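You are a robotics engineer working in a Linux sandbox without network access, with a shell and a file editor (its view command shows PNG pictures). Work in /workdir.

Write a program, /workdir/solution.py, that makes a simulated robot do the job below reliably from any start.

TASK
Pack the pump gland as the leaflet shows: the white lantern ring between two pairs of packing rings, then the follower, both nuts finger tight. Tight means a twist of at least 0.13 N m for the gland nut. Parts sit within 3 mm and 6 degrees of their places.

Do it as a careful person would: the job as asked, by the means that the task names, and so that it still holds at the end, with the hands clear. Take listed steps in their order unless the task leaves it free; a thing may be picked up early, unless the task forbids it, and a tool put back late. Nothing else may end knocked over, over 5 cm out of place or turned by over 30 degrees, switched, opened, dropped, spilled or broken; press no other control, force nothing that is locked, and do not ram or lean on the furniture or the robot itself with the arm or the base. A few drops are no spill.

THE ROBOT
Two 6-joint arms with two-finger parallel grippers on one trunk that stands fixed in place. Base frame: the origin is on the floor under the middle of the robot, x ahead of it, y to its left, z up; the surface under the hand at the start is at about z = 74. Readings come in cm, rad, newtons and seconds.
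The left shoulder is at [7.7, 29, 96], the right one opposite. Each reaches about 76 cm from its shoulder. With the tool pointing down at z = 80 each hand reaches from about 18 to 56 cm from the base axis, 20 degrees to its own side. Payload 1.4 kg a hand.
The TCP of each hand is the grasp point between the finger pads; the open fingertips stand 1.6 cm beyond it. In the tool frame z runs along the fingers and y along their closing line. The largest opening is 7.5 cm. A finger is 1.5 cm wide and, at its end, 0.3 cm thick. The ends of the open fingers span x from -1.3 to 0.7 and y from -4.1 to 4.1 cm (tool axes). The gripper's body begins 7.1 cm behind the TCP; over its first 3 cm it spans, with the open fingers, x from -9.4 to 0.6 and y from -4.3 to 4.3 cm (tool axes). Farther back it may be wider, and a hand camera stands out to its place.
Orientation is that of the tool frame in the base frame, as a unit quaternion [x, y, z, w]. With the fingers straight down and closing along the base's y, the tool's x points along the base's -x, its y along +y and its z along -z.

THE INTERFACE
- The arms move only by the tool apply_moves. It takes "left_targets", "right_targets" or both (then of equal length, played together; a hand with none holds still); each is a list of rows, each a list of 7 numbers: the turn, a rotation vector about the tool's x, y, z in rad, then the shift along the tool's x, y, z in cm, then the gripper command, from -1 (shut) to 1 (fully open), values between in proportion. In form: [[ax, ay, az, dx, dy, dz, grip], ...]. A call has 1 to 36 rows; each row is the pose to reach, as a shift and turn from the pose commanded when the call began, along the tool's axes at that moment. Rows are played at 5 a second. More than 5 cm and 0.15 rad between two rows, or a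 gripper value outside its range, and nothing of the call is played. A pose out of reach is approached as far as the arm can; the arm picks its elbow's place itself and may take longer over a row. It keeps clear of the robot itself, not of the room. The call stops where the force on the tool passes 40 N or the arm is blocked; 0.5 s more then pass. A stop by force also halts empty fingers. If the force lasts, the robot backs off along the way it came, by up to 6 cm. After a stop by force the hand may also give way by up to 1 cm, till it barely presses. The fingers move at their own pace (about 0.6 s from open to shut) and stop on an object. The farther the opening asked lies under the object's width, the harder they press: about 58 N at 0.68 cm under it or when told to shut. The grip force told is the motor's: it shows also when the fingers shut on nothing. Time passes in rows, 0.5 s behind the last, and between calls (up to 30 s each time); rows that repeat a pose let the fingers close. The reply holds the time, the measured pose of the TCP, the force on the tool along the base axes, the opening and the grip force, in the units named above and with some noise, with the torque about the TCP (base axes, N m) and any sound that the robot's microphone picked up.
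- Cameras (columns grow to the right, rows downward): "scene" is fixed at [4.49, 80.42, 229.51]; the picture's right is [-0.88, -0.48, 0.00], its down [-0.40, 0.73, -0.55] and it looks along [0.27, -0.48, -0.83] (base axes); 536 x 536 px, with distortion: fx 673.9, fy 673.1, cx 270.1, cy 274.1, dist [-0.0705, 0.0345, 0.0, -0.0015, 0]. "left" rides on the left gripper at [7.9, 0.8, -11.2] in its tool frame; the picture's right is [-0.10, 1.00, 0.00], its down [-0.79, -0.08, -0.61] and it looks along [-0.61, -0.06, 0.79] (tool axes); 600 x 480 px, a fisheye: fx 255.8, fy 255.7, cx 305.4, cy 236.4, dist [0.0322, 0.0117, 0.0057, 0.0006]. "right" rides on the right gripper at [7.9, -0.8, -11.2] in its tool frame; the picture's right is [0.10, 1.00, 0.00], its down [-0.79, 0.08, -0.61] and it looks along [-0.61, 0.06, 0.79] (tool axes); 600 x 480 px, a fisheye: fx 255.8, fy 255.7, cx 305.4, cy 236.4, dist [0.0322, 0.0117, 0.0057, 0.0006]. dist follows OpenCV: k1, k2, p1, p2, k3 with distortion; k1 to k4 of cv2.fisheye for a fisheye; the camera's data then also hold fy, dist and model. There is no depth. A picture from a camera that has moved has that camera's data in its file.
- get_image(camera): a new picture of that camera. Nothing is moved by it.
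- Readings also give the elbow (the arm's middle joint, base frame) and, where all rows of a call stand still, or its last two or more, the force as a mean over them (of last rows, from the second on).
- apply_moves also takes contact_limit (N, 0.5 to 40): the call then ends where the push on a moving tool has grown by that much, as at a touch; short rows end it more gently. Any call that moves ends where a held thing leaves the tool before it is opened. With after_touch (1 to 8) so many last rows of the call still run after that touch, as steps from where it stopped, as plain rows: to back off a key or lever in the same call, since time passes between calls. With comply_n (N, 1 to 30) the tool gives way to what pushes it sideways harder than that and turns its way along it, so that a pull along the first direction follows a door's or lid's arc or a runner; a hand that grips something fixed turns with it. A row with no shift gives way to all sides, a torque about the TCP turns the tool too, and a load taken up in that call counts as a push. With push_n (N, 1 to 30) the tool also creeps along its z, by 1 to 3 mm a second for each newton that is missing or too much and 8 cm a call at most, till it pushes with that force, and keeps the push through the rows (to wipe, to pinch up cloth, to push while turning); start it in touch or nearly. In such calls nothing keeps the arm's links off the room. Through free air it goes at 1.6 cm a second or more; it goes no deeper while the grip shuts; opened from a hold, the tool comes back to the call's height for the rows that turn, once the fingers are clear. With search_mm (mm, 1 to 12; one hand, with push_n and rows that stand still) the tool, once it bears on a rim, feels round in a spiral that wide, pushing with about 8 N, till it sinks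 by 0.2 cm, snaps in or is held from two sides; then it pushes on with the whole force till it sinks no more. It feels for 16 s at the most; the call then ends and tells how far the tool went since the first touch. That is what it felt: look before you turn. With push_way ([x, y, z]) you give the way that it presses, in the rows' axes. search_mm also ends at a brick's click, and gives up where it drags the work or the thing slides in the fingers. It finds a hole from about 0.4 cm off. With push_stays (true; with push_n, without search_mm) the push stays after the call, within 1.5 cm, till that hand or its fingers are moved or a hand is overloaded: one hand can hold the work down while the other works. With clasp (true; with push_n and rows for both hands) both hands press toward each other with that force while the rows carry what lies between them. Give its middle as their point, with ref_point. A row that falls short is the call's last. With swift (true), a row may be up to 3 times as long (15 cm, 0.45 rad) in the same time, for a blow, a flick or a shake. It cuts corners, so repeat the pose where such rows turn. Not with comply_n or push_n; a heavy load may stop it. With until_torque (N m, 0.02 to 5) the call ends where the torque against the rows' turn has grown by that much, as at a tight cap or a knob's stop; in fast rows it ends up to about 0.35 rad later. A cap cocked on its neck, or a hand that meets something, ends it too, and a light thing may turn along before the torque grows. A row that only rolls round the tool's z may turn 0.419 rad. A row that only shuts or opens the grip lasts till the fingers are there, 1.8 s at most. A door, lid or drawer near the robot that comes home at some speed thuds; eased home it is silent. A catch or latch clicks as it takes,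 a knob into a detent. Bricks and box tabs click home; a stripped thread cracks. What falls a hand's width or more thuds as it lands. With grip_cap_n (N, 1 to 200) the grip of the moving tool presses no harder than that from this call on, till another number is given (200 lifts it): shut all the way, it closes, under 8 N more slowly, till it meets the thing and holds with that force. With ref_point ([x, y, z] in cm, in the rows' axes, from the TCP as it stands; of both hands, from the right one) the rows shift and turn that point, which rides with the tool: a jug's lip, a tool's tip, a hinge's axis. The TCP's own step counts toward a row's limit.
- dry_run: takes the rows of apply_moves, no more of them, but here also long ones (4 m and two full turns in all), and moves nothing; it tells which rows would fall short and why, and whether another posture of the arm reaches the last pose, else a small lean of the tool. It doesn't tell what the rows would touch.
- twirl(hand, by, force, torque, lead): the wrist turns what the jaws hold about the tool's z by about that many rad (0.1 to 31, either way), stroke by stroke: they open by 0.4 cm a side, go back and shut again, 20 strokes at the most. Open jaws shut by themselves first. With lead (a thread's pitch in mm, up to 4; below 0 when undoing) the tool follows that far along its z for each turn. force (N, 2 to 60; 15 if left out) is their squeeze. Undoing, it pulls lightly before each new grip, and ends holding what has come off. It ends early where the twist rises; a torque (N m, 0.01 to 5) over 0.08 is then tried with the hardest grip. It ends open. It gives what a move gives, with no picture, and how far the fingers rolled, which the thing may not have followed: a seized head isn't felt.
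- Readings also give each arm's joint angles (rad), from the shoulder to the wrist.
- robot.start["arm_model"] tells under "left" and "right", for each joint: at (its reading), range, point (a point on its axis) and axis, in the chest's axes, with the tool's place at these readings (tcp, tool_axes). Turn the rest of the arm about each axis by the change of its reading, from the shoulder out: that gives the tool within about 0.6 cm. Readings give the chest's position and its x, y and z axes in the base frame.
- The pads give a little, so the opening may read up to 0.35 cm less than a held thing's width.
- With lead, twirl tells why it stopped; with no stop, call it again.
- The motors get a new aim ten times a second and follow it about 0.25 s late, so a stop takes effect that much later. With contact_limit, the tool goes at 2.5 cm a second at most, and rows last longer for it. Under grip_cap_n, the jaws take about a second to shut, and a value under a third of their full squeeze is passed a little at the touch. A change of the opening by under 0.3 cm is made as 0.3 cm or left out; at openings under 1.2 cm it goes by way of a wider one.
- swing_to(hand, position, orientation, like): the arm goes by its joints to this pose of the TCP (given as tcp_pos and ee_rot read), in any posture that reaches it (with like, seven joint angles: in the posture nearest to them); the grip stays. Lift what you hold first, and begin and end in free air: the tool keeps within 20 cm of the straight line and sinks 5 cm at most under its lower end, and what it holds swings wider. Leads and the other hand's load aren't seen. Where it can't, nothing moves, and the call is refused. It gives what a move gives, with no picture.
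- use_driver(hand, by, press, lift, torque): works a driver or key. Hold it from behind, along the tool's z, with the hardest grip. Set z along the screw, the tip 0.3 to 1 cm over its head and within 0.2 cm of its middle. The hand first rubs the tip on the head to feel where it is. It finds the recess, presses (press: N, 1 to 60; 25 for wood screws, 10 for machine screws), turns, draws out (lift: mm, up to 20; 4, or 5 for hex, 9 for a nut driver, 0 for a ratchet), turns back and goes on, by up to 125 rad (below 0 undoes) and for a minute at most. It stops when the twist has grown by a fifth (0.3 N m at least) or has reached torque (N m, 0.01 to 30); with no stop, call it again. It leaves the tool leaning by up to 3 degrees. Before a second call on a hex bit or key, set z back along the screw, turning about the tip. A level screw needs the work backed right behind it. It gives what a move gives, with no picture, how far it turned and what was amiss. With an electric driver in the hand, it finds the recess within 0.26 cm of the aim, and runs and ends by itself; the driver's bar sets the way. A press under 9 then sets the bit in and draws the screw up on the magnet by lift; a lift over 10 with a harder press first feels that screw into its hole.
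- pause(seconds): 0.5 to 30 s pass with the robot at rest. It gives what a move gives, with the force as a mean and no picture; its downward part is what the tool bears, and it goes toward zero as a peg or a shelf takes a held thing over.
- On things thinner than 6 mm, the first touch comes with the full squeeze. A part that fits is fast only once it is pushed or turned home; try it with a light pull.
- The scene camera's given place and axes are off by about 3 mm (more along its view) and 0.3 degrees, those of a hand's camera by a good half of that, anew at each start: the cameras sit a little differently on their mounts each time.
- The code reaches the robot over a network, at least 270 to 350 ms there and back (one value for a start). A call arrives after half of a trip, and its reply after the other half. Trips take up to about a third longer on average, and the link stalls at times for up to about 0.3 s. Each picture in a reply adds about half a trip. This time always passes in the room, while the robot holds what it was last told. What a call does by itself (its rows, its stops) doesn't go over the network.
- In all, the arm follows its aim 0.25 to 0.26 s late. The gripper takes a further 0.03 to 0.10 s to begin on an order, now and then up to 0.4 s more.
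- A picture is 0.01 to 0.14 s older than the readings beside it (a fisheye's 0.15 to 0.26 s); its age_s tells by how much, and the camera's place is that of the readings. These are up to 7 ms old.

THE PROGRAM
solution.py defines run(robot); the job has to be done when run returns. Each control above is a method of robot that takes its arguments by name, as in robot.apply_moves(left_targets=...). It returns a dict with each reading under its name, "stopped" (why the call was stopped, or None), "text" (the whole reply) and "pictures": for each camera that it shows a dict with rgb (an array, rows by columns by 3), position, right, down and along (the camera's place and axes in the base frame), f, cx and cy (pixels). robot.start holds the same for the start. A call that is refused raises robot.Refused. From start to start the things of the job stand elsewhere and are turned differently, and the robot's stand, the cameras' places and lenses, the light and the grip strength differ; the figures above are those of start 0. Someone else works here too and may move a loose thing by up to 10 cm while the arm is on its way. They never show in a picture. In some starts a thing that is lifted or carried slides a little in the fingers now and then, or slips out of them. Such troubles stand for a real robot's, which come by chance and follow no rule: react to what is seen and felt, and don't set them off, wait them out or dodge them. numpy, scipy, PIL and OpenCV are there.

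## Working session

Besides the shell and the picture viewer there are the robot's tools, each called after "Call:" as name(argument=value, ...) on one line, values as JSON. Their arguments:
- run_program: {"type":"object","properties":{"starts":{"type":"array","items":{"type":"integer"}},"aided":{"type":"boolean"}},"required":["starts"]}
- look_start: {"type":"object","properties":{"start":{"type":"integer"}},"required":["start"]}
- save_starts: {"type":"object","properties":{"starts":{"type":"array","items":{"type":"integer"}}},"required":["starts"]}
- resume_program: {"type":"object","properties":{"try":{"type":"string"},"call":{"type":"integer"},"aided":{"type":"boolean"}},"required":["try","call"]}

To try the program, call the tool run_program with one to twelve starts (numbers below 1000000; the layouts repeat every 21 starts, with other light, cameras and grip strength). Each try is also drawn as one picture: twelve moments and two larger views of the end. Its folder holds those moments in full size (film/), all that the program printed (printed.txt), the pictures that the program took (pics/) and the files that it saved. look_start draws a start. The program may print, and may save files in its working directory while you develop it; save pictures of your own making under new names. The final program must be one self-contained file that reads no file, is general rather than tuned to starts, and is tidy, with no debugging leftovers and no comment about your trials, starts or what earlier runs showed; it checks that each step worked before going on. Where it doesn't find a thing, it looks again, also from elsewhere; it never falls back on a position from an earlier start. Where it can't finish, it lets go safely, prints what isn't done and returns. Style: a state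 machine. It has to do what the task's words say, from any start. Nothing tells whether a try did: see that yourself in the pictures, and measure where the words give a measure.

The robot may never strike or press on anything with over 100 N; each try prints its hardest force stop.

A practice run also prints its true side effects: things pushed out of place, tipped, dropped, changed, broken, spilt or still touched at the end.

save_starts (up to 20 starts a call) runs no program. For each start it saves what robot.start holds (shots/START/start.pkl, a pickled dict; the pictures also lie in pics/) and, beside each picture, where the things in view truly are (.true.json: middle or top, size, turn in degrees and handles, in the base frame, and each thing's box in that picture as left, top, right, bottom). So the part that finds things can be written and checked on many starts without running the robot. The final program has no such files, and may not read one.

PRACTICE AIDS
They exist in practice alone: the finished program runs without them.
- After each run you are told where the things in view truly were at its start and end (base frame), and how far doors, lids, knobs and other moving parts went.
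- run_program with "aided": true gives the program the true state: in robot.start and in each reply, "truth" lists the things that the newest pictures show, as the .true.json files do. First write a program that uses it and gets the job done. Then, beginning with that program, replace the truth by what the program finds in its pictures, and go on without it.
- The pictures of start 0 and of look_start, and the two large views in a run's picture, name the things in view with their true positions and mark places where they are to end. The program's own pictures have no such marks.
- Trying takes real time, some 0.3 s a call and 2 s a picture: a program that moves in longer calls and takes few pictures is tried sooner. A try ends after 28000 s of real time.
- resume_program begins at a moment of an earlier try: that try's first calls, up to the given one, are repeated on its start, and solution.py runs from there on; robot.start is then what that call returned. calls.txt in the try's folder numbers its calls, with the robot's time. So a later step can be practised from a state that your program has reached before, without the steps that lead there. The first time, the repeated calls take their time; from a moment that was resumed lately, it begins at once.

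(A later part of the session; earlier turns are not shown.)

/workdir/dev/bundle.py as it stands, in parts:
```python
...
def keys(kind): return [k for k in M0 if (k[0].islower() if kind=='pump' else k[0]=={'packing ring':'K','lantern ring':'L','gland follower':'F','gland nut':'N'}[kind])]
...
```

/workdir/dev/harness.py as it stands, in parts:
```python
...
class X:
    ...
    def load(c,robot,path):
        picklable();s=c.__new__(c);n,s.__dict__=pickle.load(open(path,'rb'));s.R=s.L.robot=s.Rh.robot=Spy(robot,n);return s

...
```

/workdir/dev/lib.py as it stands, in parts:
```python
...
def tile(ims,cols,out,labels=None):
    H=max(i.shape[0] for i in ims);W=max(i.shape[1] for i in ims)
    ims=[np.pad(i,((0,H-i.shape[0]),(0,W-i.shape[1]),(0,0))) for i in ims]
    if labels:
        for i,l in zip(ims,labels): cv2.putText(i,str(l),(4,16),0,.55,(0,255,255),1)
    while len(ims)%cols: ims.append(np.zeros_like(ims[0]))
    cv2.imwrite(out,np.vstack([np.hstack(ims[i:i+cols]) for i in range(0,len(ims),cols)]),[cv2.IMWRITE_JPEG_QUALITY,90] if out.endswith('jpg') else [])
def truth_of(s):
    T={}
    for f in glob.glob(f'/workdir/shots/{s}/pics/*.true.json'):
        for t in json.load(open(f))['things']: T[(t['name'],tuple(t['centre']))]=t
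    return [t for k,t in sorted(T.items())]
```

```bash
cd /workdir; cat dev/lib.py dev/harness.py dev/x2.py dev/x4.py
```

```text
import glob,json,pickle,sys,os
for _f in sorted(glob.glob('/workdir/src/*.py')): exec(compile(open(_f).read(),_f,'exec'))
np.set_printoptions(precision=2,suppress=True,linewidth=200)
def ld(s): return pickle.load(open(f'/workdir/shots/{s}/start.pkl','rb'))
def loadpic(f):
    p=json.load(open(f+'.json'));p['rgb']=cv2.imread(f+'.png')[...,::-1];return p
def draw(view,items,sc=4,pad=12,box=None,gam=0.75):
    P=[visible_edges(view,it[0],it[1],it[2] if len(it)>2 else ())[1] for it in items]
    A=np.concatenate(P);h,w=view.rgb.shape[:2]
    if box is None:
        a,b=np.maximum(A.min(0)-pad,0).astype(int);c,d=np.minimum(A.max(0)+pad,(w,h)).astype(int)
    else: a,b,c,d=box
    im=(255*(view.rgb[b:d,a:c,::-1]/255)**gam).astype(np.uint8)
    im=cv2.resize(im,None,fx=sc,fy=sc,interpolation=cv2.INTER_CUBIC)
    for p,col in zip(P,[(0,255,255),(0,0,255),(255,0,255),(0,255,0)]*5):
        for u in p: cv2.circle(im,tuple(np.rint((u-(a,b)+.5)*sc*16-8).astype(int)),16,col,-1,cv2.LINE_AA,4)
    return im
def tile(ims,cols,out,labels=None):
    H=max(i.shape[0] for i in ims);W=max(i.shape[1] for i in ims)
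    ims=[np.pad(i,((0,H-i.shape[0]),(0,W-i.shape[1]),(0,0))) for i in ims]
    if labels:
        for i,l in zip(ims,labels): cv2.putText(i,str(l),(4,16),0,.55,(0,255,255),1)
    while len(ims)%cols: ims.append(np.zeros_like(ims[0]))
    cv2.imwrite(out,np.vstack([np.hstack(ims[i:i+cols]) for i in range(0,len(ims),cols)]),[cv2.IMWRITE_JPEG_QUALITY,90] if out.endswith('jpg') else [])
def truth_of(s):
    T={}
    for f in glob.glob(f'/workdir/shots/{s}/pics/*.true.json'):
        for t in json.load(open(f))['things']: T[(t['name'],tuple(t['centre']))]=t
    return [t for k,t in sorted(T.items())]


# ---- dev harness
import pickle, time, os
np.set_printoptions(precision=2, suppress=True, linewidth=200)
D = np.radians
class Spy:
    def __init__(s, robot, n=0):
        s.robot = robot; s.start = robot.start; s.log = []; s.n = n; s.t = 0; s.truth = {}
        s.keep(robot.start)
    def keep(s, rep):
        s.t = rep.get('t', s.t)
        if rep.get('truth'): s.last_truth = rep['truth']
    def __getattr__(s, name):
        f = getattr(s.robot, name)
        if not callable(f): return f
        def call(**kw):
            rep = f(**kw); s.n += 1; s.keep(rep)
            s.log.append((s.n, name, kw, {k: v for k, v in rep.items() if k != 'pictures'}))
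            if rep.get('stopped'): print('STOPPED', s.n, rep['text'])
            return rep
        return call
    def save(s): pickle.dump(s.log, open('log.pkl', 'wb'))
def draw(view,items,sc=3,pad=12,box=None,gam=0.75):
    P=[visible_edges(view,it[0],it[1],it[2] if len(it)>2 else ())[1] for it in items]
    A=np.concatenate(P+[np.array([[300.,200.]])]);h,w=view.rgb.shape[:2]
    if box is None:
        a,b=np.maximum(A.min(0)-pad,0).astype(int);c,d=np.minimum(A.max(0)+pad,(w,h)).astype(int)
    else: a,b,c,d=box
    im=(255*(view.rgb[b:d,a:c,::-1]/255)**gam).astype(np.uint8)
    im=cv2.resize(im,None,fx=sc,fy=sc,interpolation=cv2.INTER_CUBIC)
    for p,col in zip(P,[(0,255,255),(0,0,255),(255,0,255),(0,255,0)]*5):
        for u in p: cv2.circle(im,tuple(np.rint((u-(a,b)+.5)*sc*16-8).astype(int)),14,col,-1,cv2.LINE_AA,4)
    return im
CORNER=np.array([FINGER_X,0,1.6])
def grasp(point,heading,lean,back=0.2):
    P=hand_pose((0,0,0),heading,lean)
    return shifted(P,np.array(point)-back*np.array([np.cos(heading),np.sin(heading),0])-carry(P,CORNER))
class X:
    """experiment base"""
    def __init__(s,R):
        s.R=R;s.L,s.Rh=Hand(R,'left'),Hand(R,'right');s.pump=frame((54.0,-10.0,74));s.things=R.start['truth'];s.screens=[]
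        for h in (s.L,s.Rh):
            h.mount,sh=h.calibrate(View(R.start['pictures'][h.name]));print('mount',sh,(inverse(h.given_mount)@h.mount)[:3,3])
    def look(s,h,tag,jd=0.006,span=8,held=None):
        R,pump=s.R,s.pump
        v=h.picture();h.block_fingers(v)
        eye=h.pose@h.mount;g=inverse(eye)@pump
        sc=[(sh,inverse(eye)@P) for sh,P in s.screens]+([(held[0],inverse(h.mount)@held[1])] if held else [])
        P,sh=fit_shape(v,PUMP,g,h.doubt_about(pump,jd),(12,8,6,4,3,2,2) if span>8 else (6,4,3,2,2),sc,search_shape(v,PUMP,g,span,sc))
        n=len(visible_edges(v,PUMP,P,sc)[0]);before=h.pose
        if sh>.55 and n>40: h.believe(pump@inverse(P)@inverse(h.mount))
        v.eye=h.pose@h.mount;v.items=[(PUMP,inverse(v.eye)@pump,sc)];v.tag=f'{R.n:03d}_{tag}'
        print(v.tag,'t',R.t,'pump %.2f n%d'%(sh,n),'jump',h.pose[:3,3]-before[:3,3],'off',(1000*h.offset).round(0),'slack',(1000*h.slack).round(0),'open',h.opening)
        s.show(v);return v
    def show(s,v): cv2.imwrite('o_'+v.tag+'.jpg',draw(v,v.items,sc=4,box=(215,90,385,250)))
    def fit(s,v,shape,pose,doubt,span=0,screens=()):
        g=inverse(v.eye)@pose
        P,sh=fit_shape(v,shape,g,doubt,(4,3,2,2,2),screens,search_shape(v,shape,g,span) if span else None)
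        v.items.append((shape,P,screens));s.show(v)
        W=v.eye@P;print('   fit %.2f'%sh,W[:3,3],'tilt',np.degrees(W[:2,2]),'yaw %.1f'%np.degrees(yaw_of(W)));return W
    def truth(s,key):
        print('   TRUTH',[(t['centre'],t['yaw'],t['tilt']) for t in s.R.last_truth if key in t['name']])
    def feel(s,h):
        r=h.reply;print('   feel F',r[h.name+'_force'],'T',r[h.name+'_wrist_torque'],'trail',(1000*(h.command-h.motors)).round(0),'open',h.opening,r[h.name+'_grasp_force'],'corner',carry(h.pose,CORNER),[l for l in r['text'].split('\n') if 'sound' in l or 'heard' in l])
    def dump(s,name):
        picklable();R=s.R;s.R=s.L.robot=s.Rh.robot=None
        pickle.dump((R.n,s.__dict__),open(name+'.pkl','wb'));print('DUMP',name,R.n)
        s.R=s.L.robot=s.Rh.robot=R
    @classmethod
    def load(c,robot,path):
        picklable();s=c.__new__(c);n,s.__dict__=pickle.load(open(path,'rb'));s.R=s.L.robot=s.Rh.robot=Spy(robot,n);return s

def picklable():
    import sys,types
    m=sys.modules.setdefault('devsol',types.ModuleType('devsol'))
    for k,c in list(globals().items()):
        if isinstance(c,type) and c.__module__ in ('<run_path>','devsol','__main__','solution'): c.__module__='devsol';setattr(m,k,c)

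def run(robot):
    x=X(Spy(robot))
    try: body(x)
    finally: x.R.save()
def body(x):
    h=x.Rh;pump=x.pump
    x.L.move(hand_pose((28,42,100),D(20),D(10)))
    h.move(hand_pose((47,-16,95),D(20),D(20)))
    x.look(h,'first',0.025,14)
    t=[t for t in x.things if 'nut' in t['name']][0]
    lean=D(35)
    W=frame((*t['centre'][:2],74),D(t['yaw'])*UP);rad=np.arctan2(W[1,3]+30,W[0,3]-6)
    h.grip=0.1
    head=lambda W: rad+wrap(yaw_of(W)-rad,np.pi/3)
    G=grasp(W[:3,3],head(W),lean)
    h.move(shifted(G,(0,0,14)),shifted(G,(0,0,4)))
    v=x.look(h,'hover');W=x.fit(v,NUT,W,[1,1,.2,.01,.01,.3],12)
    for z in (1.2,.15,.15,.15):
        G=grasp(W[:3,3]+(0,0,z),head(W),lean)
        if z>1: h.move(G,pace=.2)
        else:
            e=G[:3,3]-h.pose[:3,3]
            if np.abs(e).max()<.15: break
            h.nudge(h.pose[:3,3],e,pace=.1,free=False)
        x.feel(h)
        v=x.look(h,'down');W=x.fit(v,NUT,W,[.3,.3,.2,.01,.01,.2],6)
    h.open_to(0,grip_cap_n=25);x.feel(h)
    v=x.look(h,'shut');W=x.fit(v,NUT,W,[.2,.2,.1,.01,.01,.1],6);x.truth('nut')
    H=inverse(h.pose)@W;print('   inhand',H[:3,3],np.degrees(turn_of(H)))
    stud=carry(pump,(0,STUD_Y,STUD_TOP));rad=np.arctan2(stud[1]+30,stud[0]-6)
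    def at(z,hd):
        P=hand_pose((0,0,0),hd,lean);return shifted(P,stud+(0,0,z)-(P@H)[:3,3])
    h.move(shifted(G,(0,0,4)),shifted(G,(0,0,15)),at(4,rad+D(55)),at(1,rad+D(55)))
    for i in range(6):
        v=x.look(h,'over',held=(NUT,H));W=x.fit(v,NUT,h.pose@H,[.1,.03,.1,.02,.02,.02]);print('   inhand',(inverse(h.pose)@W)[:3,3]);x.truth('nut')
        tr=max((t['centre'] for t in x.R.last_truth if 'nut' in t['name']),key=lambda c:c[2]);ray=unit(W[:3,3]-v.eye[:3,3])
        d=(np.array(tr)-(0,0,.5)-W[:3,3])@ray;print('   depth error',d)
        if i==0: W=shifted(W,d*ray);H=inverse(h.pose)@W
        W=h.pose@H
        e=stud+(0,0,0.35)-W[:3,3];print('   err',e)
        if np.linalg.norm(e[:2])<.07 and abs(e[2])<.2: break
        h.nudge(W[:3,3],e,pace=.1);print('   moved to err',stud+(0,0,.35)-(h.pose@H)[:3,3],(1000*h.lag).round(0).tolist())
    x.H=H;x.stud=stud;x.rad=rad;x.lean=lean
    x.dump('over')
    h.nudge(W[:3,3],e+(0,0,-0.8),pace=.1,free=False);x.feel(h)
    v=x.look(h,'on',held=(NUT,H));W=x.fit(v,NUT,h.pose@H,[.1,.03,.1,.02,.02,.02]);print('   rel',W[:3,3]-stud);x.truth('nut')
    x.dump('on')
    h.move(*[at(-.45,rad+D(a)) for a in range(45,-66,-10)],pace=1,free=False);x.feel(h)
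    v=x.look(h,'turned',held=(NUT,H));W=x.fit(v,NUT,h.pose@H,[.1,.03,.1,.02,.02,.02]);print('   rel',W[:3,3]-stud);x.truth('nut')
    x.dump('turned')
    h.open_to(3.5);x.feel(h)
    v=x.look(h,'open');x.truth('nut')
    for k in range(2):
        h.move(*[at(-.1,rad+D(a)) for a in range(-55,56,10)]);x.feel(h)
        v=x.look(h,'back');W=x.fit(v,NUT,h.pose@H,[.3,.3,.3,.02,.02,.2],6);print('   rel',W[:3,3]-stud);x.truth('nut')
        h.open_to(0);x.feel(h)
        h.move(*[at(-.3,rad+D(a)) for a in range(45,-66,-10)],pace=1,free=False);x.feel(h)
        h.open_to(3.5);x.feel(h)
        v=x.look(h,'open');x.truth('nut')
    x.dump('end')

def run(robot):
    R=Spy(robot);out=[]
    L,Rh=Hand(R,'left'),Hand(R,'right')
    def shot(h,c=None):
        rep=R.get_image(camera=c or h.name);out.append((c or h.name,rep['pictures'][c or h.name],rep['truth']))
    L.move(hand_pose((27,40,101),D(20),D(5)))
    Rh.move(hand_pose((42,-24,97),D(10),D(20)));shot(Rh)
    Rh.move(hand_pose((46,-8,97),D(25),D(25)));shot(Rh)
    Rh.move(hand_pose((27,-40,101),D(-20),D(5)));shot(Rh,'scene')
    L.move(hand_pose((42,12,97),D(-15),D(20)));shot(L)
    pickle.dump((robot.start,out),open('survey.pkl','wb'));R.save()
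```

```bash
cd /workdir; cat > tmp/v1.py <<'E'
exec(open('/workdir/dev/lib.py').read())
for s in (0,):
    st,out=pickle.load(open(f'runs/010_start{s}/survey.pkl','rb'))
    ims=[p['rgb'][...,::-1].copy() for c,p,t in out]
    tile(ims,2,'tmp/sv.jpg',[c for c,p,t in out])
    for t in out[2][2]: print(t)
    print(st['text'] if 'text' in st else st.keys())
E
python tmp/v1.py
```

```text
{'name': 'packing ring', 'centre': [53.3, 3.2, 74.5], 'size': [4.4, 4.4, 1.0], 'yaw': -96.0, 'tilt': 0, 'foot_top_z': [74.0, 75.0]}
{'name': 'packing ring', 'centre': [38.3, 6.1, 74.5], 'size': [4.4, 4.4, 1.0], 'yaw': -100.0, 'tilt': 0, 'foot_top_z': [74.0, 75.0]}
{'name': 'lantern ring', 'centre': [53.1, 12.6, 74.7], 'size': [4.4, 4.4, 1.4], 'yaw': -92.0, 'tilt': 0, 'foot_top_z': [74.0, 75.4]}
{'name': 'packing ring', 'centre': [64.9, 2.1, 74.5], 'size': [4.4, 4.4, 1.0], 'yaw': -87.0, 'tilt': 0, 'foot_top_z': [74.0, 75.0]}
{'name': 'packing ring', 'centre': [46.3, 27.6, 74.5], 'size': [4.4, 4.4, 1.0], 'yaw': -90.0, 'tilt': 0, 'foot_top_z': [74.0, 75.0]}
{'name': 'gland follower', 'centre': [57.9, -23.3, 75.3], 'size': [11.8, 5.2, 2.6], 'yaw': -81.0, 'tilt': 0, 'foot_top_z': [74.0, 76.6]}
{'name': 'gland nut', 'centre': [56.0, -34.6, 74.5], 'size': [2.0, 1.7, 1.0], 'yaw': -100.0, 'tilt': 0, 'foot_top_z': [74.0, 75.0]}
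{'name': 'gland nut', 'centre': [60.6, -41.4, 74.5], 'size': [2.0, 1.7, 1.0], 'yaw': -109.0, 'tilt': 0, 'foot_top_z': [74.0, 75.0]}
t: 0.0
left_tcp_pos: [30.17, 13.96, 101.74]
left_ee_rot: [0.006, 1.0, -0.01, 0.003]
left_force: [0.8, -0.1, -0.6]
left_wrist_torque: [-0.05, 0.0, 0.0]
left_gripper_width: 7.5
left_grasp_force: 0.0
left_joint angles: [0.504, 0.211, 0.0, 1.442, 1.475, 1.555, 0.492]
left_elbow: [12.59, 26.4, 121.79]
right_tcp_pos: [26.05, -46.24, 101.22]
right_ee_rot: [0.008, 1.0, -0.004, -0.007]
right_force: [0.0, -0.8, 0.3]
right_wrist_torque: [-0.02, -0.01, -0.07]
right_gripper_width: 7.5
right_grasp_force: 0.0
right_joint angles: [-0.579, 0.096, 0.0, 1.6, 1.452, 1.587, -0.564]
right_elbow: [9.81, -32.51, 122.31]
chest position: [-0.01, 0.0, 96.0]
chest axes: [[1.0, 0.0, 0.0], [0.0, 1.0, 0.0], [0.0, 0.0, 1.0]]
```

View /workdir/tmp/sv.jpg

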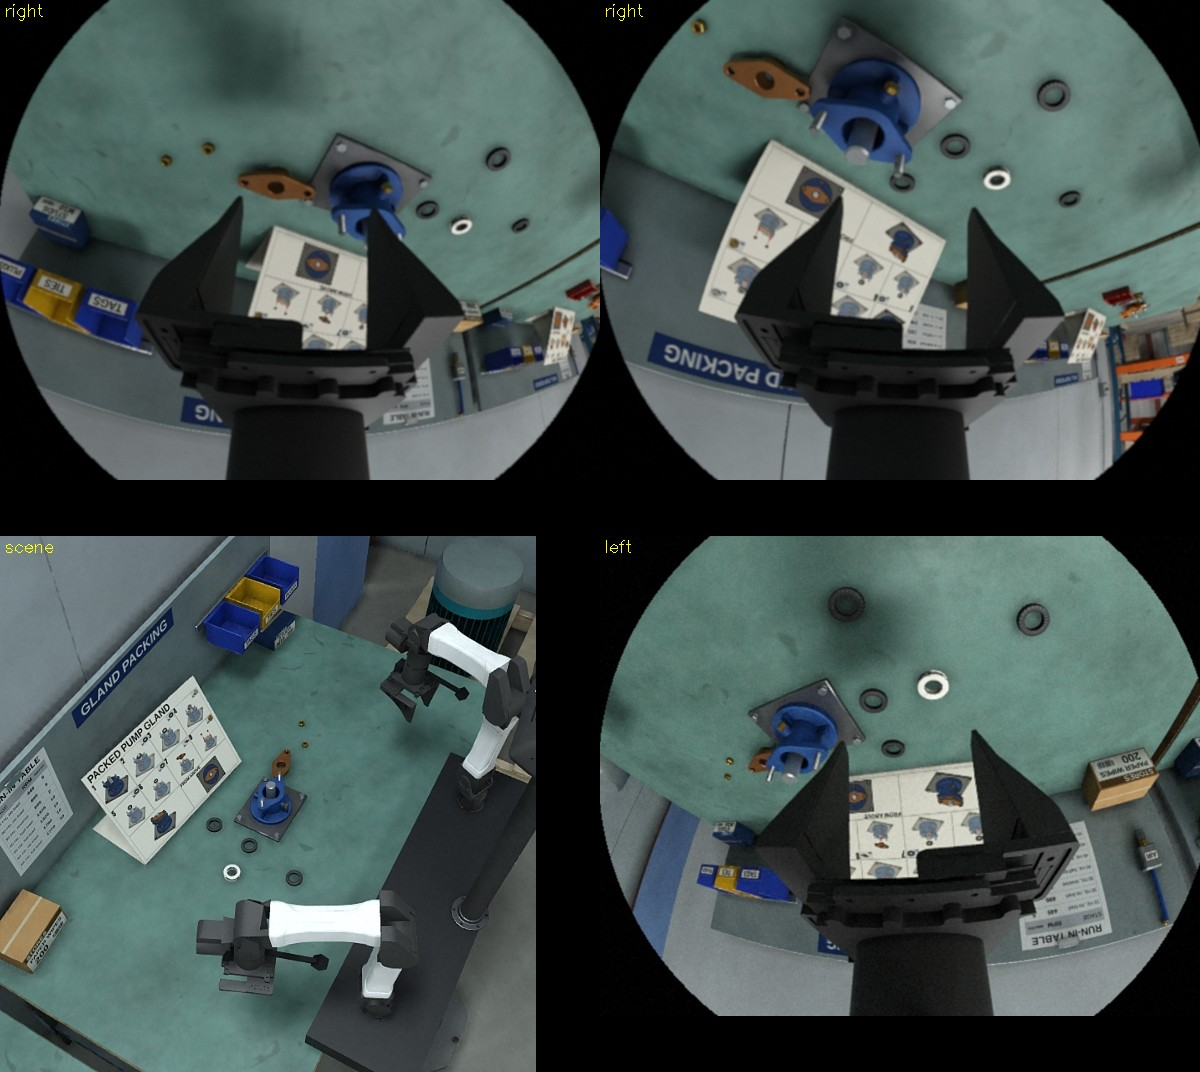

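```bash
cd /workdir; cat > tmp/v1.py <<'E'
exec(open('/workdir/dev/lib.py').read())
S=(0,1,2,3,5,7,9,11,13,15,16,19)
ims=[]
for s in S:
    st,out=pickle.load(open(f'runs/010_start{s}/survey.pkl','rb'))
    ims.append(out[2][1]['rgb'][...,::-1].copy())
    print(s,out[2][1]['position'],out[2][1]['f'])
tile(ims,4,'tmp/sv.jpg',S)
for s in range(20):
    T=truth_of(s)
    print(s,' | '.join('%s %.0f,%.0f'%(t['name'].split()[-1 if 'gland' in t['name'] else 0][:4],*t['centre'][:2])+(' y%.0f'%t['yaw'] if 'foll' in t['name'] or 'leaf' in t['name'] else '') for t in T if 'centre' in t))
E
python tmp/v1.py
```

```text
0 [  4.49  80.42 229.51] 673.9
1 [ 41.07 -82.05 139.9 ] 502.3
2 [ 25.09  63.49 168.44] 602.7
3 [ 30.96 -75.55 150.73] 563.6
5 [ 26.97 -72.03 138.4 ] 535.3
7 [   2.66 -103.25  156.07] 673.9
9 [ 26.56 -58.27 157.68] 558.3
11 [ 41.29 -67.23 162.59] 489.5
13 [  7.74 -71.66 197.95] 673.9
15 [ 28.28 -71.76 149.13] 496.8
16 [ 33.08 -71.53 162.03] 498.4
19 [ 25.89 -83.99 142.7 ] 560.8
0 foll 58,-23 y-81 | nut 56,-35 | nut 61,-41 | lant 53,13 | pack 38,6 | pack 46,28 | pack 53,3 | pack 65,2
1 foll 58,-32 y-116 | nut 40,-40 | nut 46,-24 | lant 57,15 | pack 43,10 | pack 46,3 | pack 49,22 | pack 64,12
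2 foll 60,-34 y-41 | nut 38,-18 | nut 45,-36 | lant 56,17 | pack 40,-3 | pack 46,18 | pack 53,27 | pack 62,5
3 foll 64,-35 y-83 | nut 41,-36 | nut 48,-21 | lant 56,10 | pack 43,20 | pack 46,4 | pack 56,20 | pack 64,2
4 foll 60,-25 y-99 | nut 36,-28 | nut 50,-33 | lant 57,16 | pack 34,6 | pack 48,16 | pack 58,6 | pack 59,28
5 foll 57,-26 y-42 | nut 42,-35 | nut 47,-24 | lant 54,4 | pack 36,14 | pack 43,7 | pack 46,23 | pack 52,14
6 foll 66,-26 y-80 | nut 46,-34 | nut 51,-34 | lant 65,17 | pack 41,15 | pack 48,7 | pack 54,11 | pack 56,23
7 foll 56,-33 y-103 | nut 35,-35 | nut 42,-31 | lant 52,2 | pack 42,3 | pack 45,20 | pack 60,11 | pack 60,28
8 foll 55,-26 y-87 | nut 43,-30 | nut 48,-23 | lant 59,1 | pack 39,18 | pack 42,9 | pack 52,8 | pack 56,17
9 foll 56,-22 y-108 | nut 43,-19 | nut 55,-33 | lant 49,3 | pack 46,12 | pack 46,22 | pack 60,14 | pack 68,11
10 foll 59,-30 y-61 | nut 37,-36 | nut 42,-20 | lant 59,3 | pack 45,18 | pack 46,3 | pack 54,10 | pack 55,17
11 foll 59,-26 y-103 | nut 43,-27 | nut 44,-34 | lant 56,16 | pack 35,9 | pack 37,-3 | pack 46,14 | pack 63,0
12 foll 64,-35 y-89 | nut 49,-40 | nut 51,-27 | lant 56,8 | pack 43,12 | pack 53,17 | pack 55,24 | pack 63,7
13 foll 60,-36 y-47 | nut 44,-38 | nut 48,-23 | lant 55,10 | pack 35,5 | pack 40,20 | pack 56,26 | pack 66,-4
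14 foll 57,-34 y-92 | nut 49,-23 | nut 51,-30 | lant 54,3 | pack 41,8 | pack 47,21 | pack 55,27 | pack 64,12
15 foll 63,-23 y-81 | nut 42,-25 | nut 56,-33 | lant 55,11 | pack 42,10 | pack 48,4 | pack 56,19 | pack 68,4
16 foll 62,-37 y-43 | nut 40,-18 | nut 55,-27 | lant 50,3 | pack 34,4 | pack 43,23 | pack 53,13 | pack 64,13
17 foll 58,-39 y-71 | nut 35,-38 | nut 38,-25 | lant 56,7 | pack 38,16 | pack 40,3 | pack 45,21 | pack 61,15
18 foll 63,-29 y-81 | nut 44,-41 | nut 56,-26 | lant 55,11 | pack 43,18 | pack 43,-2 | pack 56,27 | pack 62,14
19 foll 59,-41 y-81 | nut 42,-37 | nut 56,-30 | lant 46,-8 | pack 39,1 | pack 44,10 | pack 51,-1 | pack 63,1
```

View /workdir/tmp/sv.jpg

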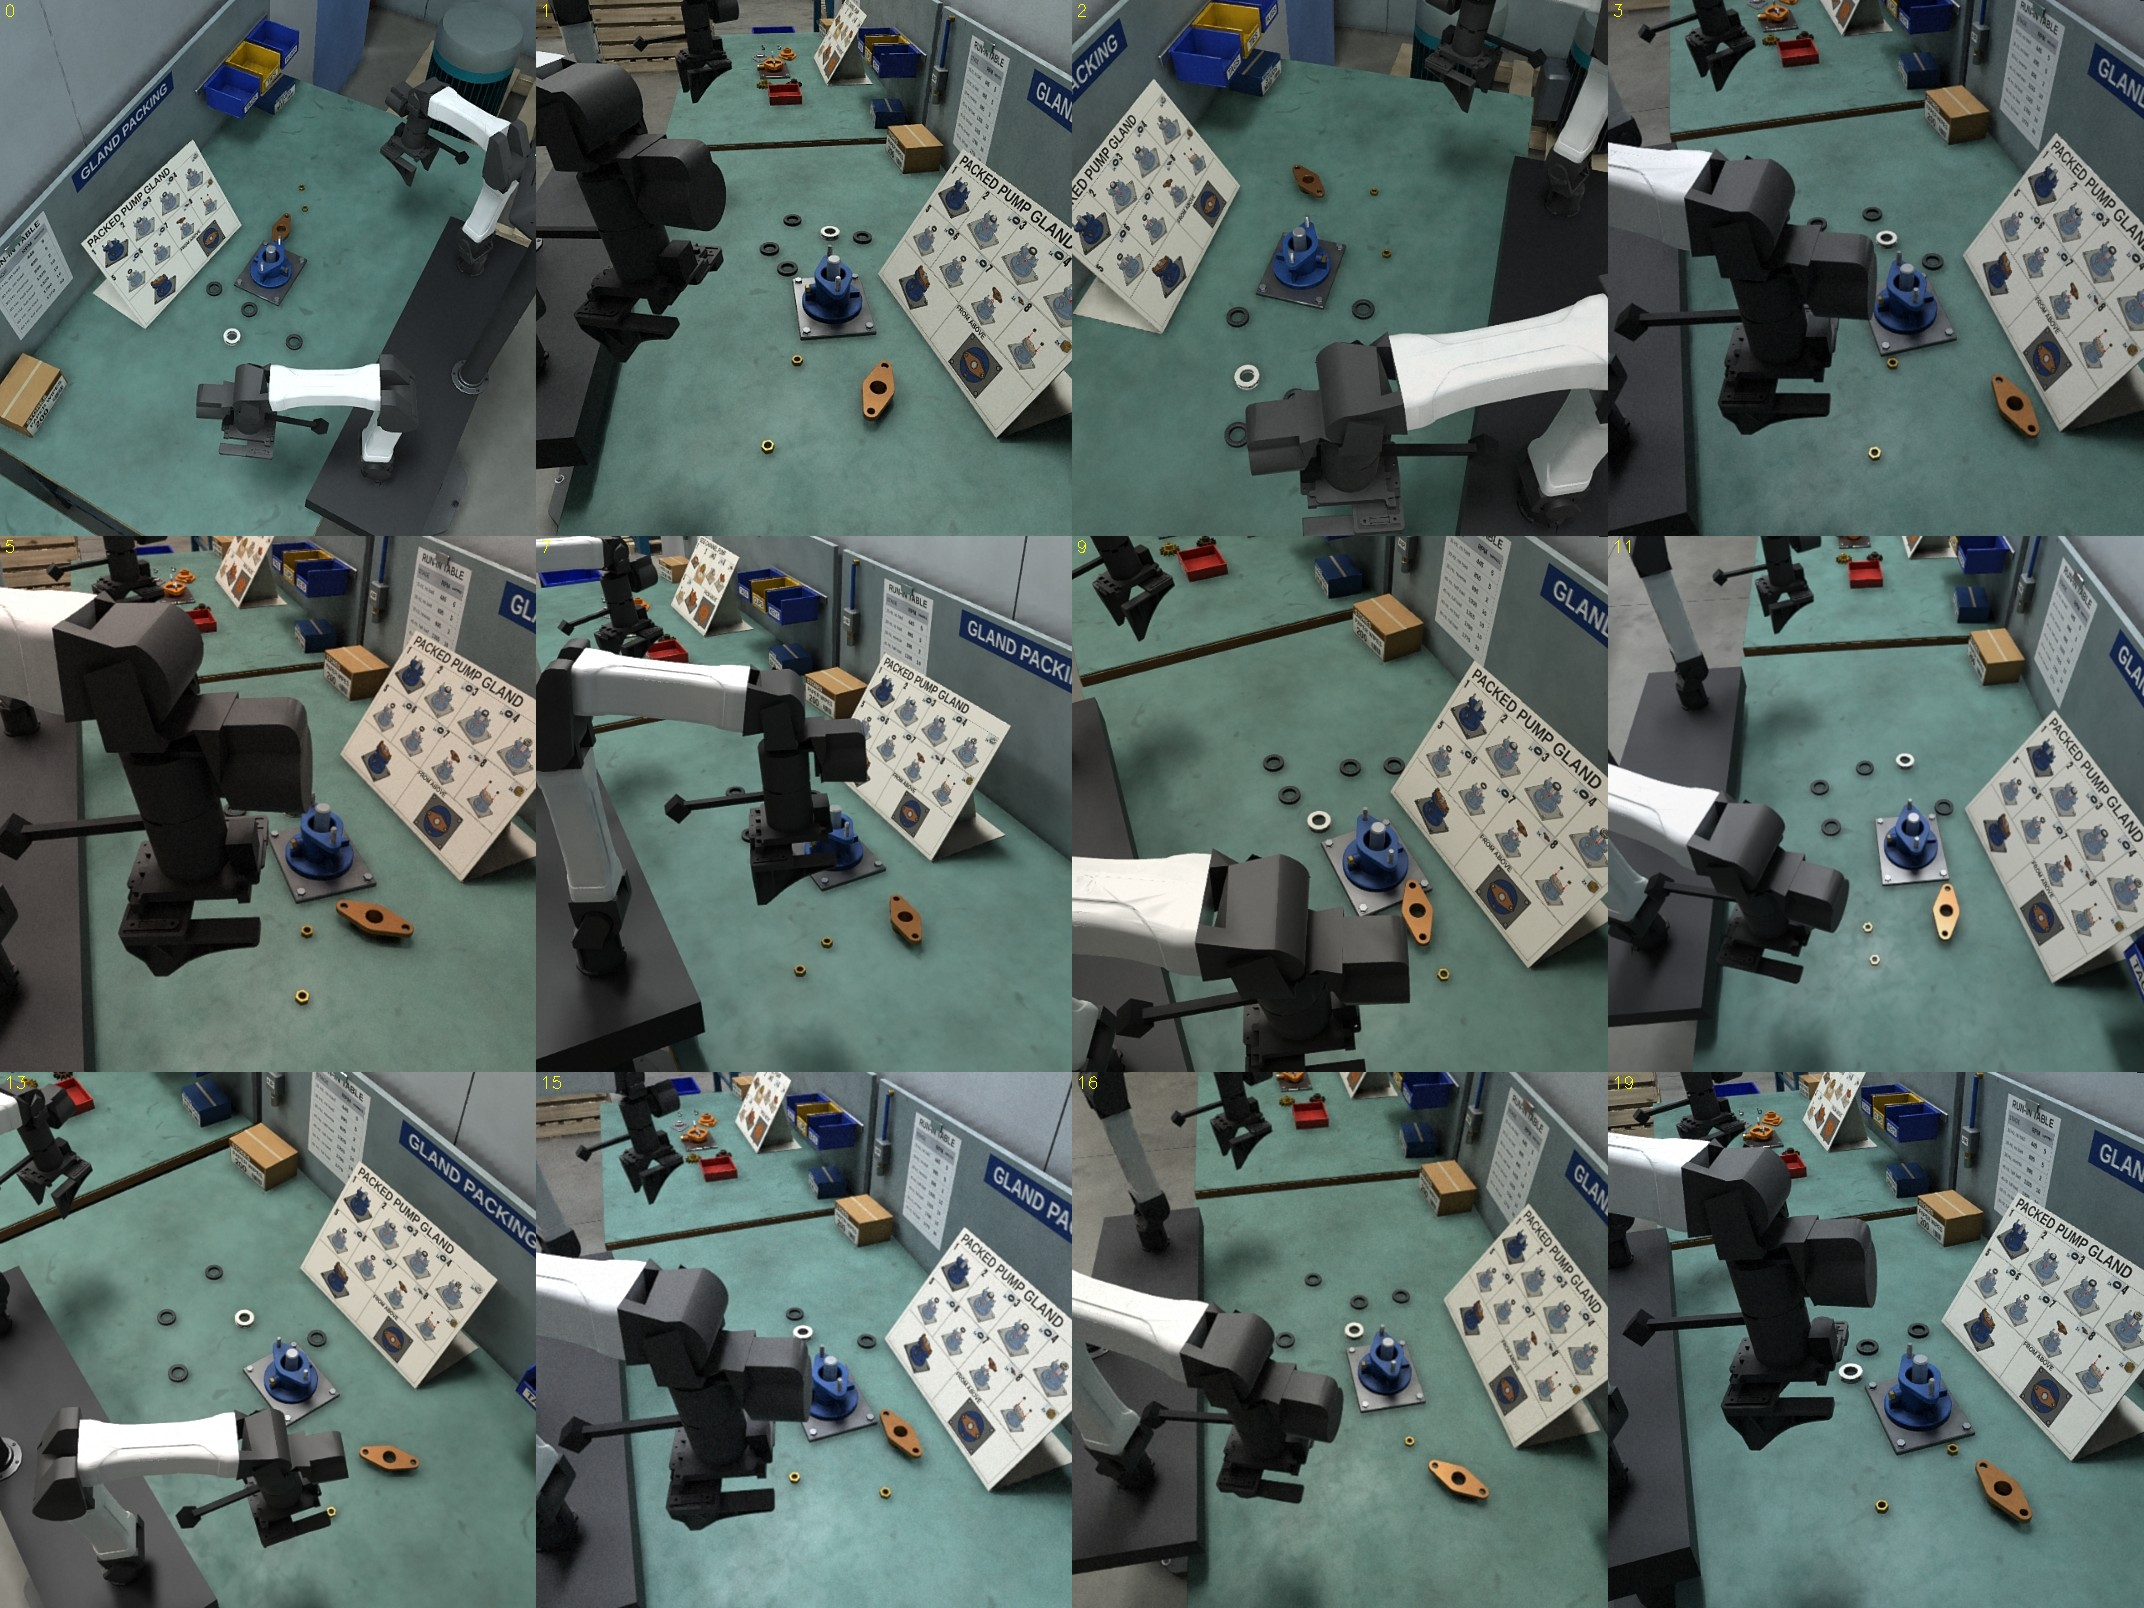

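```bash
cd /workdir; cat dev/x1.py dev/x3.py; cat runs/008_start6/printed.txt | head -60; cat dev/zoom.py dev/mont.py
```

```text
TABLE=74.0
CORNER=np.array([FINGER_X,0,1.6])
def grasp(point,heading,lean,back=0.2):
    P=hand_pose((0,0,0),heading,lean)
    return shifted(P,np.array(point)-back*np.array([np.cos(heading),np.sin(heading),0])-carry(P,CORNER))
def run(robot):
    R=Spy(robot)
    try: body(R)
    finally: R.save()
def body(R):
    print(os.getcwd(),os.listdir('/workdir'))
    L,Rh=Hand(R,'left'),Hand(R,'right')
    things=R.start['truth'];things=things['things'] if isinstance(things,dict) else things
    print(things)
    pump=frame((54.0,-9.81,74))
    def look(h,tag,jd=0.006,span=0):
        v=h.picture();h.block_fingers(v)
        g=inverse(h.pose@h.mount)@pump
        P,sh=fit_shape(v,PUMP,g,h.doubt_about(pump,jd),(12,8,6,4,3,2,2) if span else (6,4,3,2,2),start=search_shape(v,PUMP,g,span) if span else None)
        n=len(visible_edges(v,PUMP,P)[0]);before=h.pose
        if sh>.5 and n>40: h.believe(pump@inverse(P)@inverse(h.mount))
        v.eye=h.pose@h.mount;v.items=[(PUMP,inverse(v.eye)@pump)];v.tag=f'{R.n:03d}_{tag}'
        print(v.tag,'t',R.t,'pump %.2f n%d'%(sh,n),'jump',h.pose[:3,3]-before[:3,3],'off',(1000*h.offset).round(0),'slack',(1000*h.slack).round(0),'open',h.opening)
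        return v
    def show(v): cv2.imwrite('o_'+v.tag+'.jpg',draw(v,v.items,box=(150,20,450,260)))
    def fit(v,shape,pose,doubt,span=0):
        g=inverse(v.eye)@pose
        P,sh=fit_shape(v,shape,g,doubt,start=search_shape(v,shape,g,span) if span else None,screens=[(PUMP[5:],inverse(v.eye)@pump)] if pose[2,3]>80 else ())
        v.items.append((shape,P));show(v)
        W=v.eye@P;print('   fit %.2f'%sh,W[:3,3],'tilt',np.degrees(W[:2,2]));return W
    for h in (L,Rh):
        h.mount,sh=h.calibrate(View(R.start['pictures'][h.name]));print('mount',sh,(inverse(h.given_mount)@h.mount)[:3,3])
    Rh.move(hand_pose((28,-42,100),D(-20),D(10)))
    L.move(hand_pose((45,0,96),D(-35),D(30)))
    show(look(L,'first',0.025,14))
    rings=[t for t in things if t['name']=='packing ring'];lan=[t for t in things if t['name']=='lantern ring']
    order=rings[:2]+lan+rings[2:]
    lean=D(40)
    for k,t in enumerate(order):
        shape=LANTERN if 'lant' in t['name'] else PACKING
        W=frame((*t['centre'][:2],74));head=np.arctan2(W[1,3]-30,W[0,3]-6)
        L.grip=0.8
        G=grasp(W[:3,3],head,lean)
        L.move(shifted(G,(-3*np.cos(head),-3*np.sin(head),14)),shifted(G,(0,0,4)))
        v=look(L,'hover');W=fit(v,shape,W,[1,1,.3,.01,.01,.01],12)
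        G=grasp(W[:3,3],head,lean)
        L.move(shifted(G,(0,0,1.5)),shifted(G,(0,0,-0.7)),pace=.3,free=False)
        print('   down: corner',carry(L.pose,CORNER),'force',L.reply['left_force'],'trail',(1000*(L.command-L.motors)).round(0))
        v=look(L,'down');W=fit(v,shape,W,[.5,.5,.3,.01,.01,.01],6)
        print('   corner',carry(L.pose,CORNER),'inhand',(inverse(L.pose)@W)[:3,3])
        L.open_to(0,grip_cap_n=[10,30,20,60,20][k]);print('   shut',L.opening,L.reply['left_grasp_force'])
        v=look(L,'shut');W=fit(v,shape,W,[.2,.2,.1,.01,.01,.01],6)
        H=inverse(L.pose)@W;print('   inhand',H[:3,3])
        hp=D(-30)
        def at(z):
            P=hand_pose((0,0,0),hp,lean);return shifted(P,pump[:3,3]+(0,0,z)-(P@H)[:3,3])
        L.move(shifted(G,(-1*np.cos(head),-1*np.sin(head),4)),shifted(G,(-3*np.cos(head),-3*np.sin(head),14)),at(14),at(SHAFT_TOP+1.5))
        for i in range(4):
            v=look(L,'over');W=fit(v,shape,L.pose@H,[.1,.05,.1,.02,.02,.02]);print('   inhand',(inverse(L.pose)@W)[:3,3])
            e=pump[:3,3]+(0,0,SHAFT_TOP+0.6)-W[:3,3];print('   err',e)
            if np.linalg.norm(e[:2])<.08 and abs(e[2])<.3: break
            L.nudge(W[:3,3],e);print('   moved to err',pump[:3,3]+(0,0,SHAFT_TOP+0.6)-(L.pose@H)[:3,3],(1000*L.lag).round(0).tolist())
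        W=L.pose@H
        L.nudge(W[:3,3],(0,0,-1.6),pace=.15,free=False)
        v=look(L,'on');W=fit(v,shape,L.pose@H,[.1,.05,.1,.02,.02,.02]);print('   rel',W[:3,3]-pump[:3,3],L.reply['left_force'])
        if k%2:
            L.move(at(FLANGE_TOP+0.4),pace=.2,free=False)
            v=look(L,'low');W=fit(v,shape,L.pose@H,[.1,.05,.1,.02,.02,.02]);print('   rel',W[:3,3]-pump[:3,3],L.reply['left_force'])
        L.open_to(6);print(L.reply['text'])
        v=look(L,'open');show(v);print([(t['name'],t['centre'],t['tilt']) for t in (R.last_truth['things'] if isinstance(R.last_truth,dict) else R.last_truth) if 'ring' in t['name']])
        L.move(shifted(at(15),(-2,1,0)))
    L.move(hand_pose((28,42,100),D(20),D(10)))
    Rh.move(hand_pose((50,-12,92),D(23),D(12)))
    show(look(Rh,'end',0.025,14))

def run(robot):
    x=X.load(robot,'/workdir/runs/008_start6/over.pkl')
    try: body(x)
    finally: x.R.save()
def body(x):
    h=x.Rh;H=x.H;stud=x.stud
    def look(tag):
        v=x.look(h,tag,held=(NUT,H));print('   est',(h.pose@H)[:3,3]-stud);x.truth('nut')
    for off in ((0,.45),(0,-.35),(.3,0),(0,.22)):
        print('=== offset',off)
        for i in range(3):
            W=h.pose@H;e=stud+(*off,.35)-W[:3,3]
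            if np.linalg.norm(e[:2])<.05 and abs(e[2])<.2: break
            h.nudge(W[:3,3],e,pace=.1);look('over')
        W=h.pose@H
        h.nudge(W[:3,3],(0,0,stud[2]-.55-W[2,3]),pace=.1,free=False);x.feel(h);look('on')
        W=h.pose@H
        h.nudge(W[:3,3],(0,0,.9),pace=.1,free=False);x.feel(h);look('up')
        if (h.pose@H)[2,3]<stud[2]+.1: break
mount 0.9357142857142857 [0.03 0.18 0.37]
mount 0.9142857142857143 [ 0.03  0.06 -0.02]
003_first t 5.8 pump 0.85 n312 jump [-0.17 -0.09  0.04] off [  8.   2.  -5.  13.  19. -15.] slack [ 3.  0.  0.  0. -2.  2.] open 7.49
005_hover t 10.1 pump 0.74 n320 jump [-0.03  0.07  0.1 ] off [  7.  -3.  -4.  17.  13. -10.] slack [ 4.  0.  0.  0. -0. -0.] open 4.1
   fit 0.98 [ 45.78 -33.71  74.14] tilt [-0.14  0.02] yaw -69.6
   feel F [1.6, 0.6, 2.8] T [-0.05, 0.08, -0.07] trail [ -0.  23.  18. -26. -15. -10.] open 4.1 0.1 corner [ 45.51 -33.67  75.39] []
007_down t 13.0 pump 0.60 n314 jump [ 0.01  0.   -0.13] off [ 8.  3. -7. 16. 17. -8.] slack [4. 0. 0. 0. 2. 2.] open 4.1
   fit 0.93 [ 45.64 -33.65  74.1 ] tilt [-0.26 -0.03] yaw -70.1
   feel F [-1.0, 0.5, 3.7] T [0.0, 0.08, 0.03] trail [ -1.  23.  -1. -13.  -3.  -2.] open 4.1 0.0 corner [ 45.51 -33.65  74.31] []
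009_down t 15.7 pump 0.53 n314 jump [0. 0. 0.] off [ 8.  3. -7. 16. 17. -8.] slack [ 1.  0.  0.  0. -1.  1.] open 4.1
   fit 0.83 [ 45.72 -33.62  74.06] tilt [-0.18  0.09] yaw -67.9
   feel F [-1.9, 0.5, 4.2] T [-0.01, 0.09, 0.01] trail [ -1.  22.   0. -15.  -3.  -2.] open 1.61 23.8 corner [ 45.5  -33.65  74.29] []
011_shut t 18.9 pump 0.51 n314 jump [0. 0. 0.] off [ 8.  3. -7. 16. 17. -8.] slack [ 2.  0.  0.  0. -0.  0.] open 1.61
   fit 0.85 [ 45.62 -33.66  74.09] tilt [-0.32  0.14] yaw -69.1
   TRUTH [([46.0, -33.7, 74.5], -70.0, 0), ([50.9, -34.4, 74.5], -101.0, 0)]
   inhand [0.78 0.02 1.85] [  74.24 -128.95  -22.58]
013_over t 25.1 pump 0.81 n238 jump [ 0.14 -0.12 -0.22] off [  7.  11. -15.  20.  21. -18.] slack [-4.  0.  0.  0.  2.  2.] open 1.61
   fit 0.86 [54.15 -5.01 87.45] tilt [-1.43 -0.38] yaw 23.3
   inhand [ 0.76 -0.    1.83]
   TRUTH [([54.2, -4.7, 87.8], 22.0, 2), ([50.9, -34.4, 74.5], -101.0, 0)]
   depth error 0.34680219358972236
   err [-0.18 -0.5  -1.7 ]
   moved to err [-0.01 -0.09 -0.33] [[-8.0, -27.0, -17.0, -20.0, -17.0, -11.0], [7.0, 27.0, 17.0, 17.0, 15.0, 14.0]]
015_over t 28.2 pump 0.80 n260 jump [ 0.06 -0.02  0.09] off [  7.  12. -20.  24.  24. -22.] slack [ 2.  0.  0.  0. -2.  2.] open 1.61
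   fit 0.73 [54.11 -5.15 86.09] tilt [-0.56  0.91] yaw 23.6
   inhand [0.58 0.02 2.11]
   TRUTH [([54.1, -5.1, 86.5], 22.0, 1), ([50.9, -34.4, 74.5], -101.0, 0)]
   depth error 0.0862001183405985
   err [-0.11 -0.05 -0.46]
   moved to err [0.16 0.06 0.15] [[-8.0, -27.0, -17.0, -20.0, -17.0, -11.0], [7.0, 27.0, 17.0, 17.0, 15.0, 14.0]]
017_over t 30.8 pump 0.80 n263 jump [ 0.04  0.01 -0.03] off [  8.  15. -25.  26.  26. -20.] slack [ 1.  0.  0.  0. -2.  1.] open 1.61
   fit 0.66 [53.88 -5.25 85.48] tilt [0.2  1.55] yaw 23.6
   inhand [0.57 0.02 2.1 ]
   TRUTH [([53.9, -5.2, 85.9], 22.0, 1), ([50.9, -34.4, 74.5], -101.0, 0)]
   depth error 0.08291454676145929
   err [0.12 0.05 0.15]
   moved to err [-0.06 -0.02  0.05] [[-8.0, -27.0, -17.0, -18.0, -17.0, -11.0], [7.0, 27.0, 17.0, 17.0, 15.0, 14.0]]
019_over t 33.1 pump 0.82 n262 jump [-0.07 -0.02 -0.15] off [  8.  17. -25.  28.  28. -19.] slack [-1.  0.  0.  0. -1.  1.] open 1.61
   fit 0.71 [53.99 -5.2  85.49] tilt [-0.05  1.53] yaw 23.6
   inhand [0.58 0.03 2.1 ]
   TRUTH [([54.0, -5.2, 85.9], 22.0, 1), ([50.9, -34.4, 74.5], -101.0, 0)]
   depth error 0.043703772564464394
   err [-0.01 -0.    0.14]
DUMP over 19
   feel F [-10.2, -4.3, 0.8] T [0.1, -0.05, 0.04] trail [  2.  34.  -7. -16.  17.  -0.] open 1.61 23.3 corner [53.9  -5.65 85.3 ] []
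021_on t 35.6 pump 0.80 n258 jump [ 0.04 -0.    0.19] off [  8.  15. -28.  30.  28. -19.] slack [-1.  0.  0.  0. -2.  1.] open 1.61
   fit 0.77 [53.98 -5.23 85.18] tilt [0.23 1.1 ] yaw 23.6
   rel [-0.02 -0.03 -0.06]
   TRUTH [([54.0, -5.2, 85.6], 22.0, 0), ([50.9, -34.4, 74.5], -101.0, 0)]
DUMP on 21
   feel F [-5.9, -6.1, 0.5] T [0.01, 0.08, 0.09] trail [  8.  33. -12.   6.  10.  22.] open 1.61 24.2 corner [53.62 -5.17 85.54] []
023_turned t 42.6 pump 0.87 n316 jump [ 0.13  0.21 -0.15] off [  9.  18. -27.  20.  27. -12.] slack [-4.  0.  0.  0. -2. -2.] open 1.61
   fit 0.69 [54.06 -5.2  85.03] tilt [-0.9  -0.03] yaw -97.5
   rel [ 0.06  0.   -0.21]
   TRUTH [([54.0, -5.2, 85.6], -98.0, 0), ([50.9, -34.4, 74.5], -101.0, 0)]
DUMP turned 23
   feel F [2.3, 1.8, 0.4] T [-0.01, 0.0, -0.01] trail [  9.  35. -14.   8.  12.  21.] open 3.5 0.1 corner [53.75 -4.91 85.46] []
025_open t 45.1 pump 0.83 n311 jump [-0.02 -0.02 -0.09] off [  9.  17. -22.  17.  28. -10.] slack [-3.  0.  0.  0. -2. -2.] open 3.5
   TRUTH [([54.0, -5.2, 85.6], -98.0, 0), ([50.9, -34.4, 74.5], -101.0, 0)]
   feel F [-11.5, -2.9, -1.2] T [-0.1, -0.02, -0.11] trail [ -7.  30. -25.  16. -19. -11.] open 3.5 0.1 corner [53.8  -5.81 85.35] []
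import sys,cv2,numpy as np
def zoom(im,a,b,c,d,sc,grid=20,gam=1.0):
    im=im[b:d,a:c]
    im=(255*(im/255.)**gam).astype(np.uint8)
    im=cv2.resize(im,None,fx=sc,fy=sc,interpolation=cv2.INTER_CUBIC)
    if grid:
      for x in range((a//grid+1)*grid,c,grid):
        X=int((x-a+.5)*sc); cv2.putText(im,str(x),(X-12,12),0,.4,(0,255,255),1)
        for y in range((b//grid+1)*grid,d,grid):
            Y=int((y-b+.5)*sc); cv2.circle(im,(X,Y),1,(0,255,255),-1)
      for y in range((b//grid+1)*grid,d,grid):
        cv2.putText(im,str(y),(0,int((y-b+.5)*sc)+4),0,.4,(0,255,255),1)
    return im
if __name__=='__main__':
    out=sys.argv[1];sc=float(sys.argv[2]);ims=[]
    for s in sys.argv[3:]:
        f,c=s.split(':');ims.append(zoom(cv2.imread(f),*map(int,c.split(',')),sc,gam=0.75))
    H=max(i.shape[0] for i in ims)
    cv2.imwrite(out,np.hstack([np.pad(i,((0,H-i.shape[0]),(0,0),(0,0))) for i in ims]))
import sys,cv2,numpy as np
out=sys.argv[1];cols=int(sys.argv[2]);sc=float(sys.argv[3]);crop=sys.argv[4];fs=sys.argv[5:]
ims=[]
for f in fs:
    im=cv2.imread(f)
    if crop!='-':
        a,b,c,d=map(int,crop.split(','));im=im[b:d,a:c]
    im=cv2.resize(im,None,fx=sc,fy=sc,interpolation=cv2.INTER_CUBIC if sc>1 else cv2.INTER_AREA)
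    if ims and im.shape!=ims[0].shape: im=cv2.resize(im,ims[0].shape[1::-1])
    cv2.putText(im,f.split('/')[-1][:-4],(5,18),0,.6,(0,255,255),1);ims.append(im)
while len(ims)%cols: ims.append(np.zeros_like(ims[0]))
cv2.imwrite(out,np.vstack([np.hstack(ims[i:i+cols]) for i in range(0,len(ims),cols)]))
```

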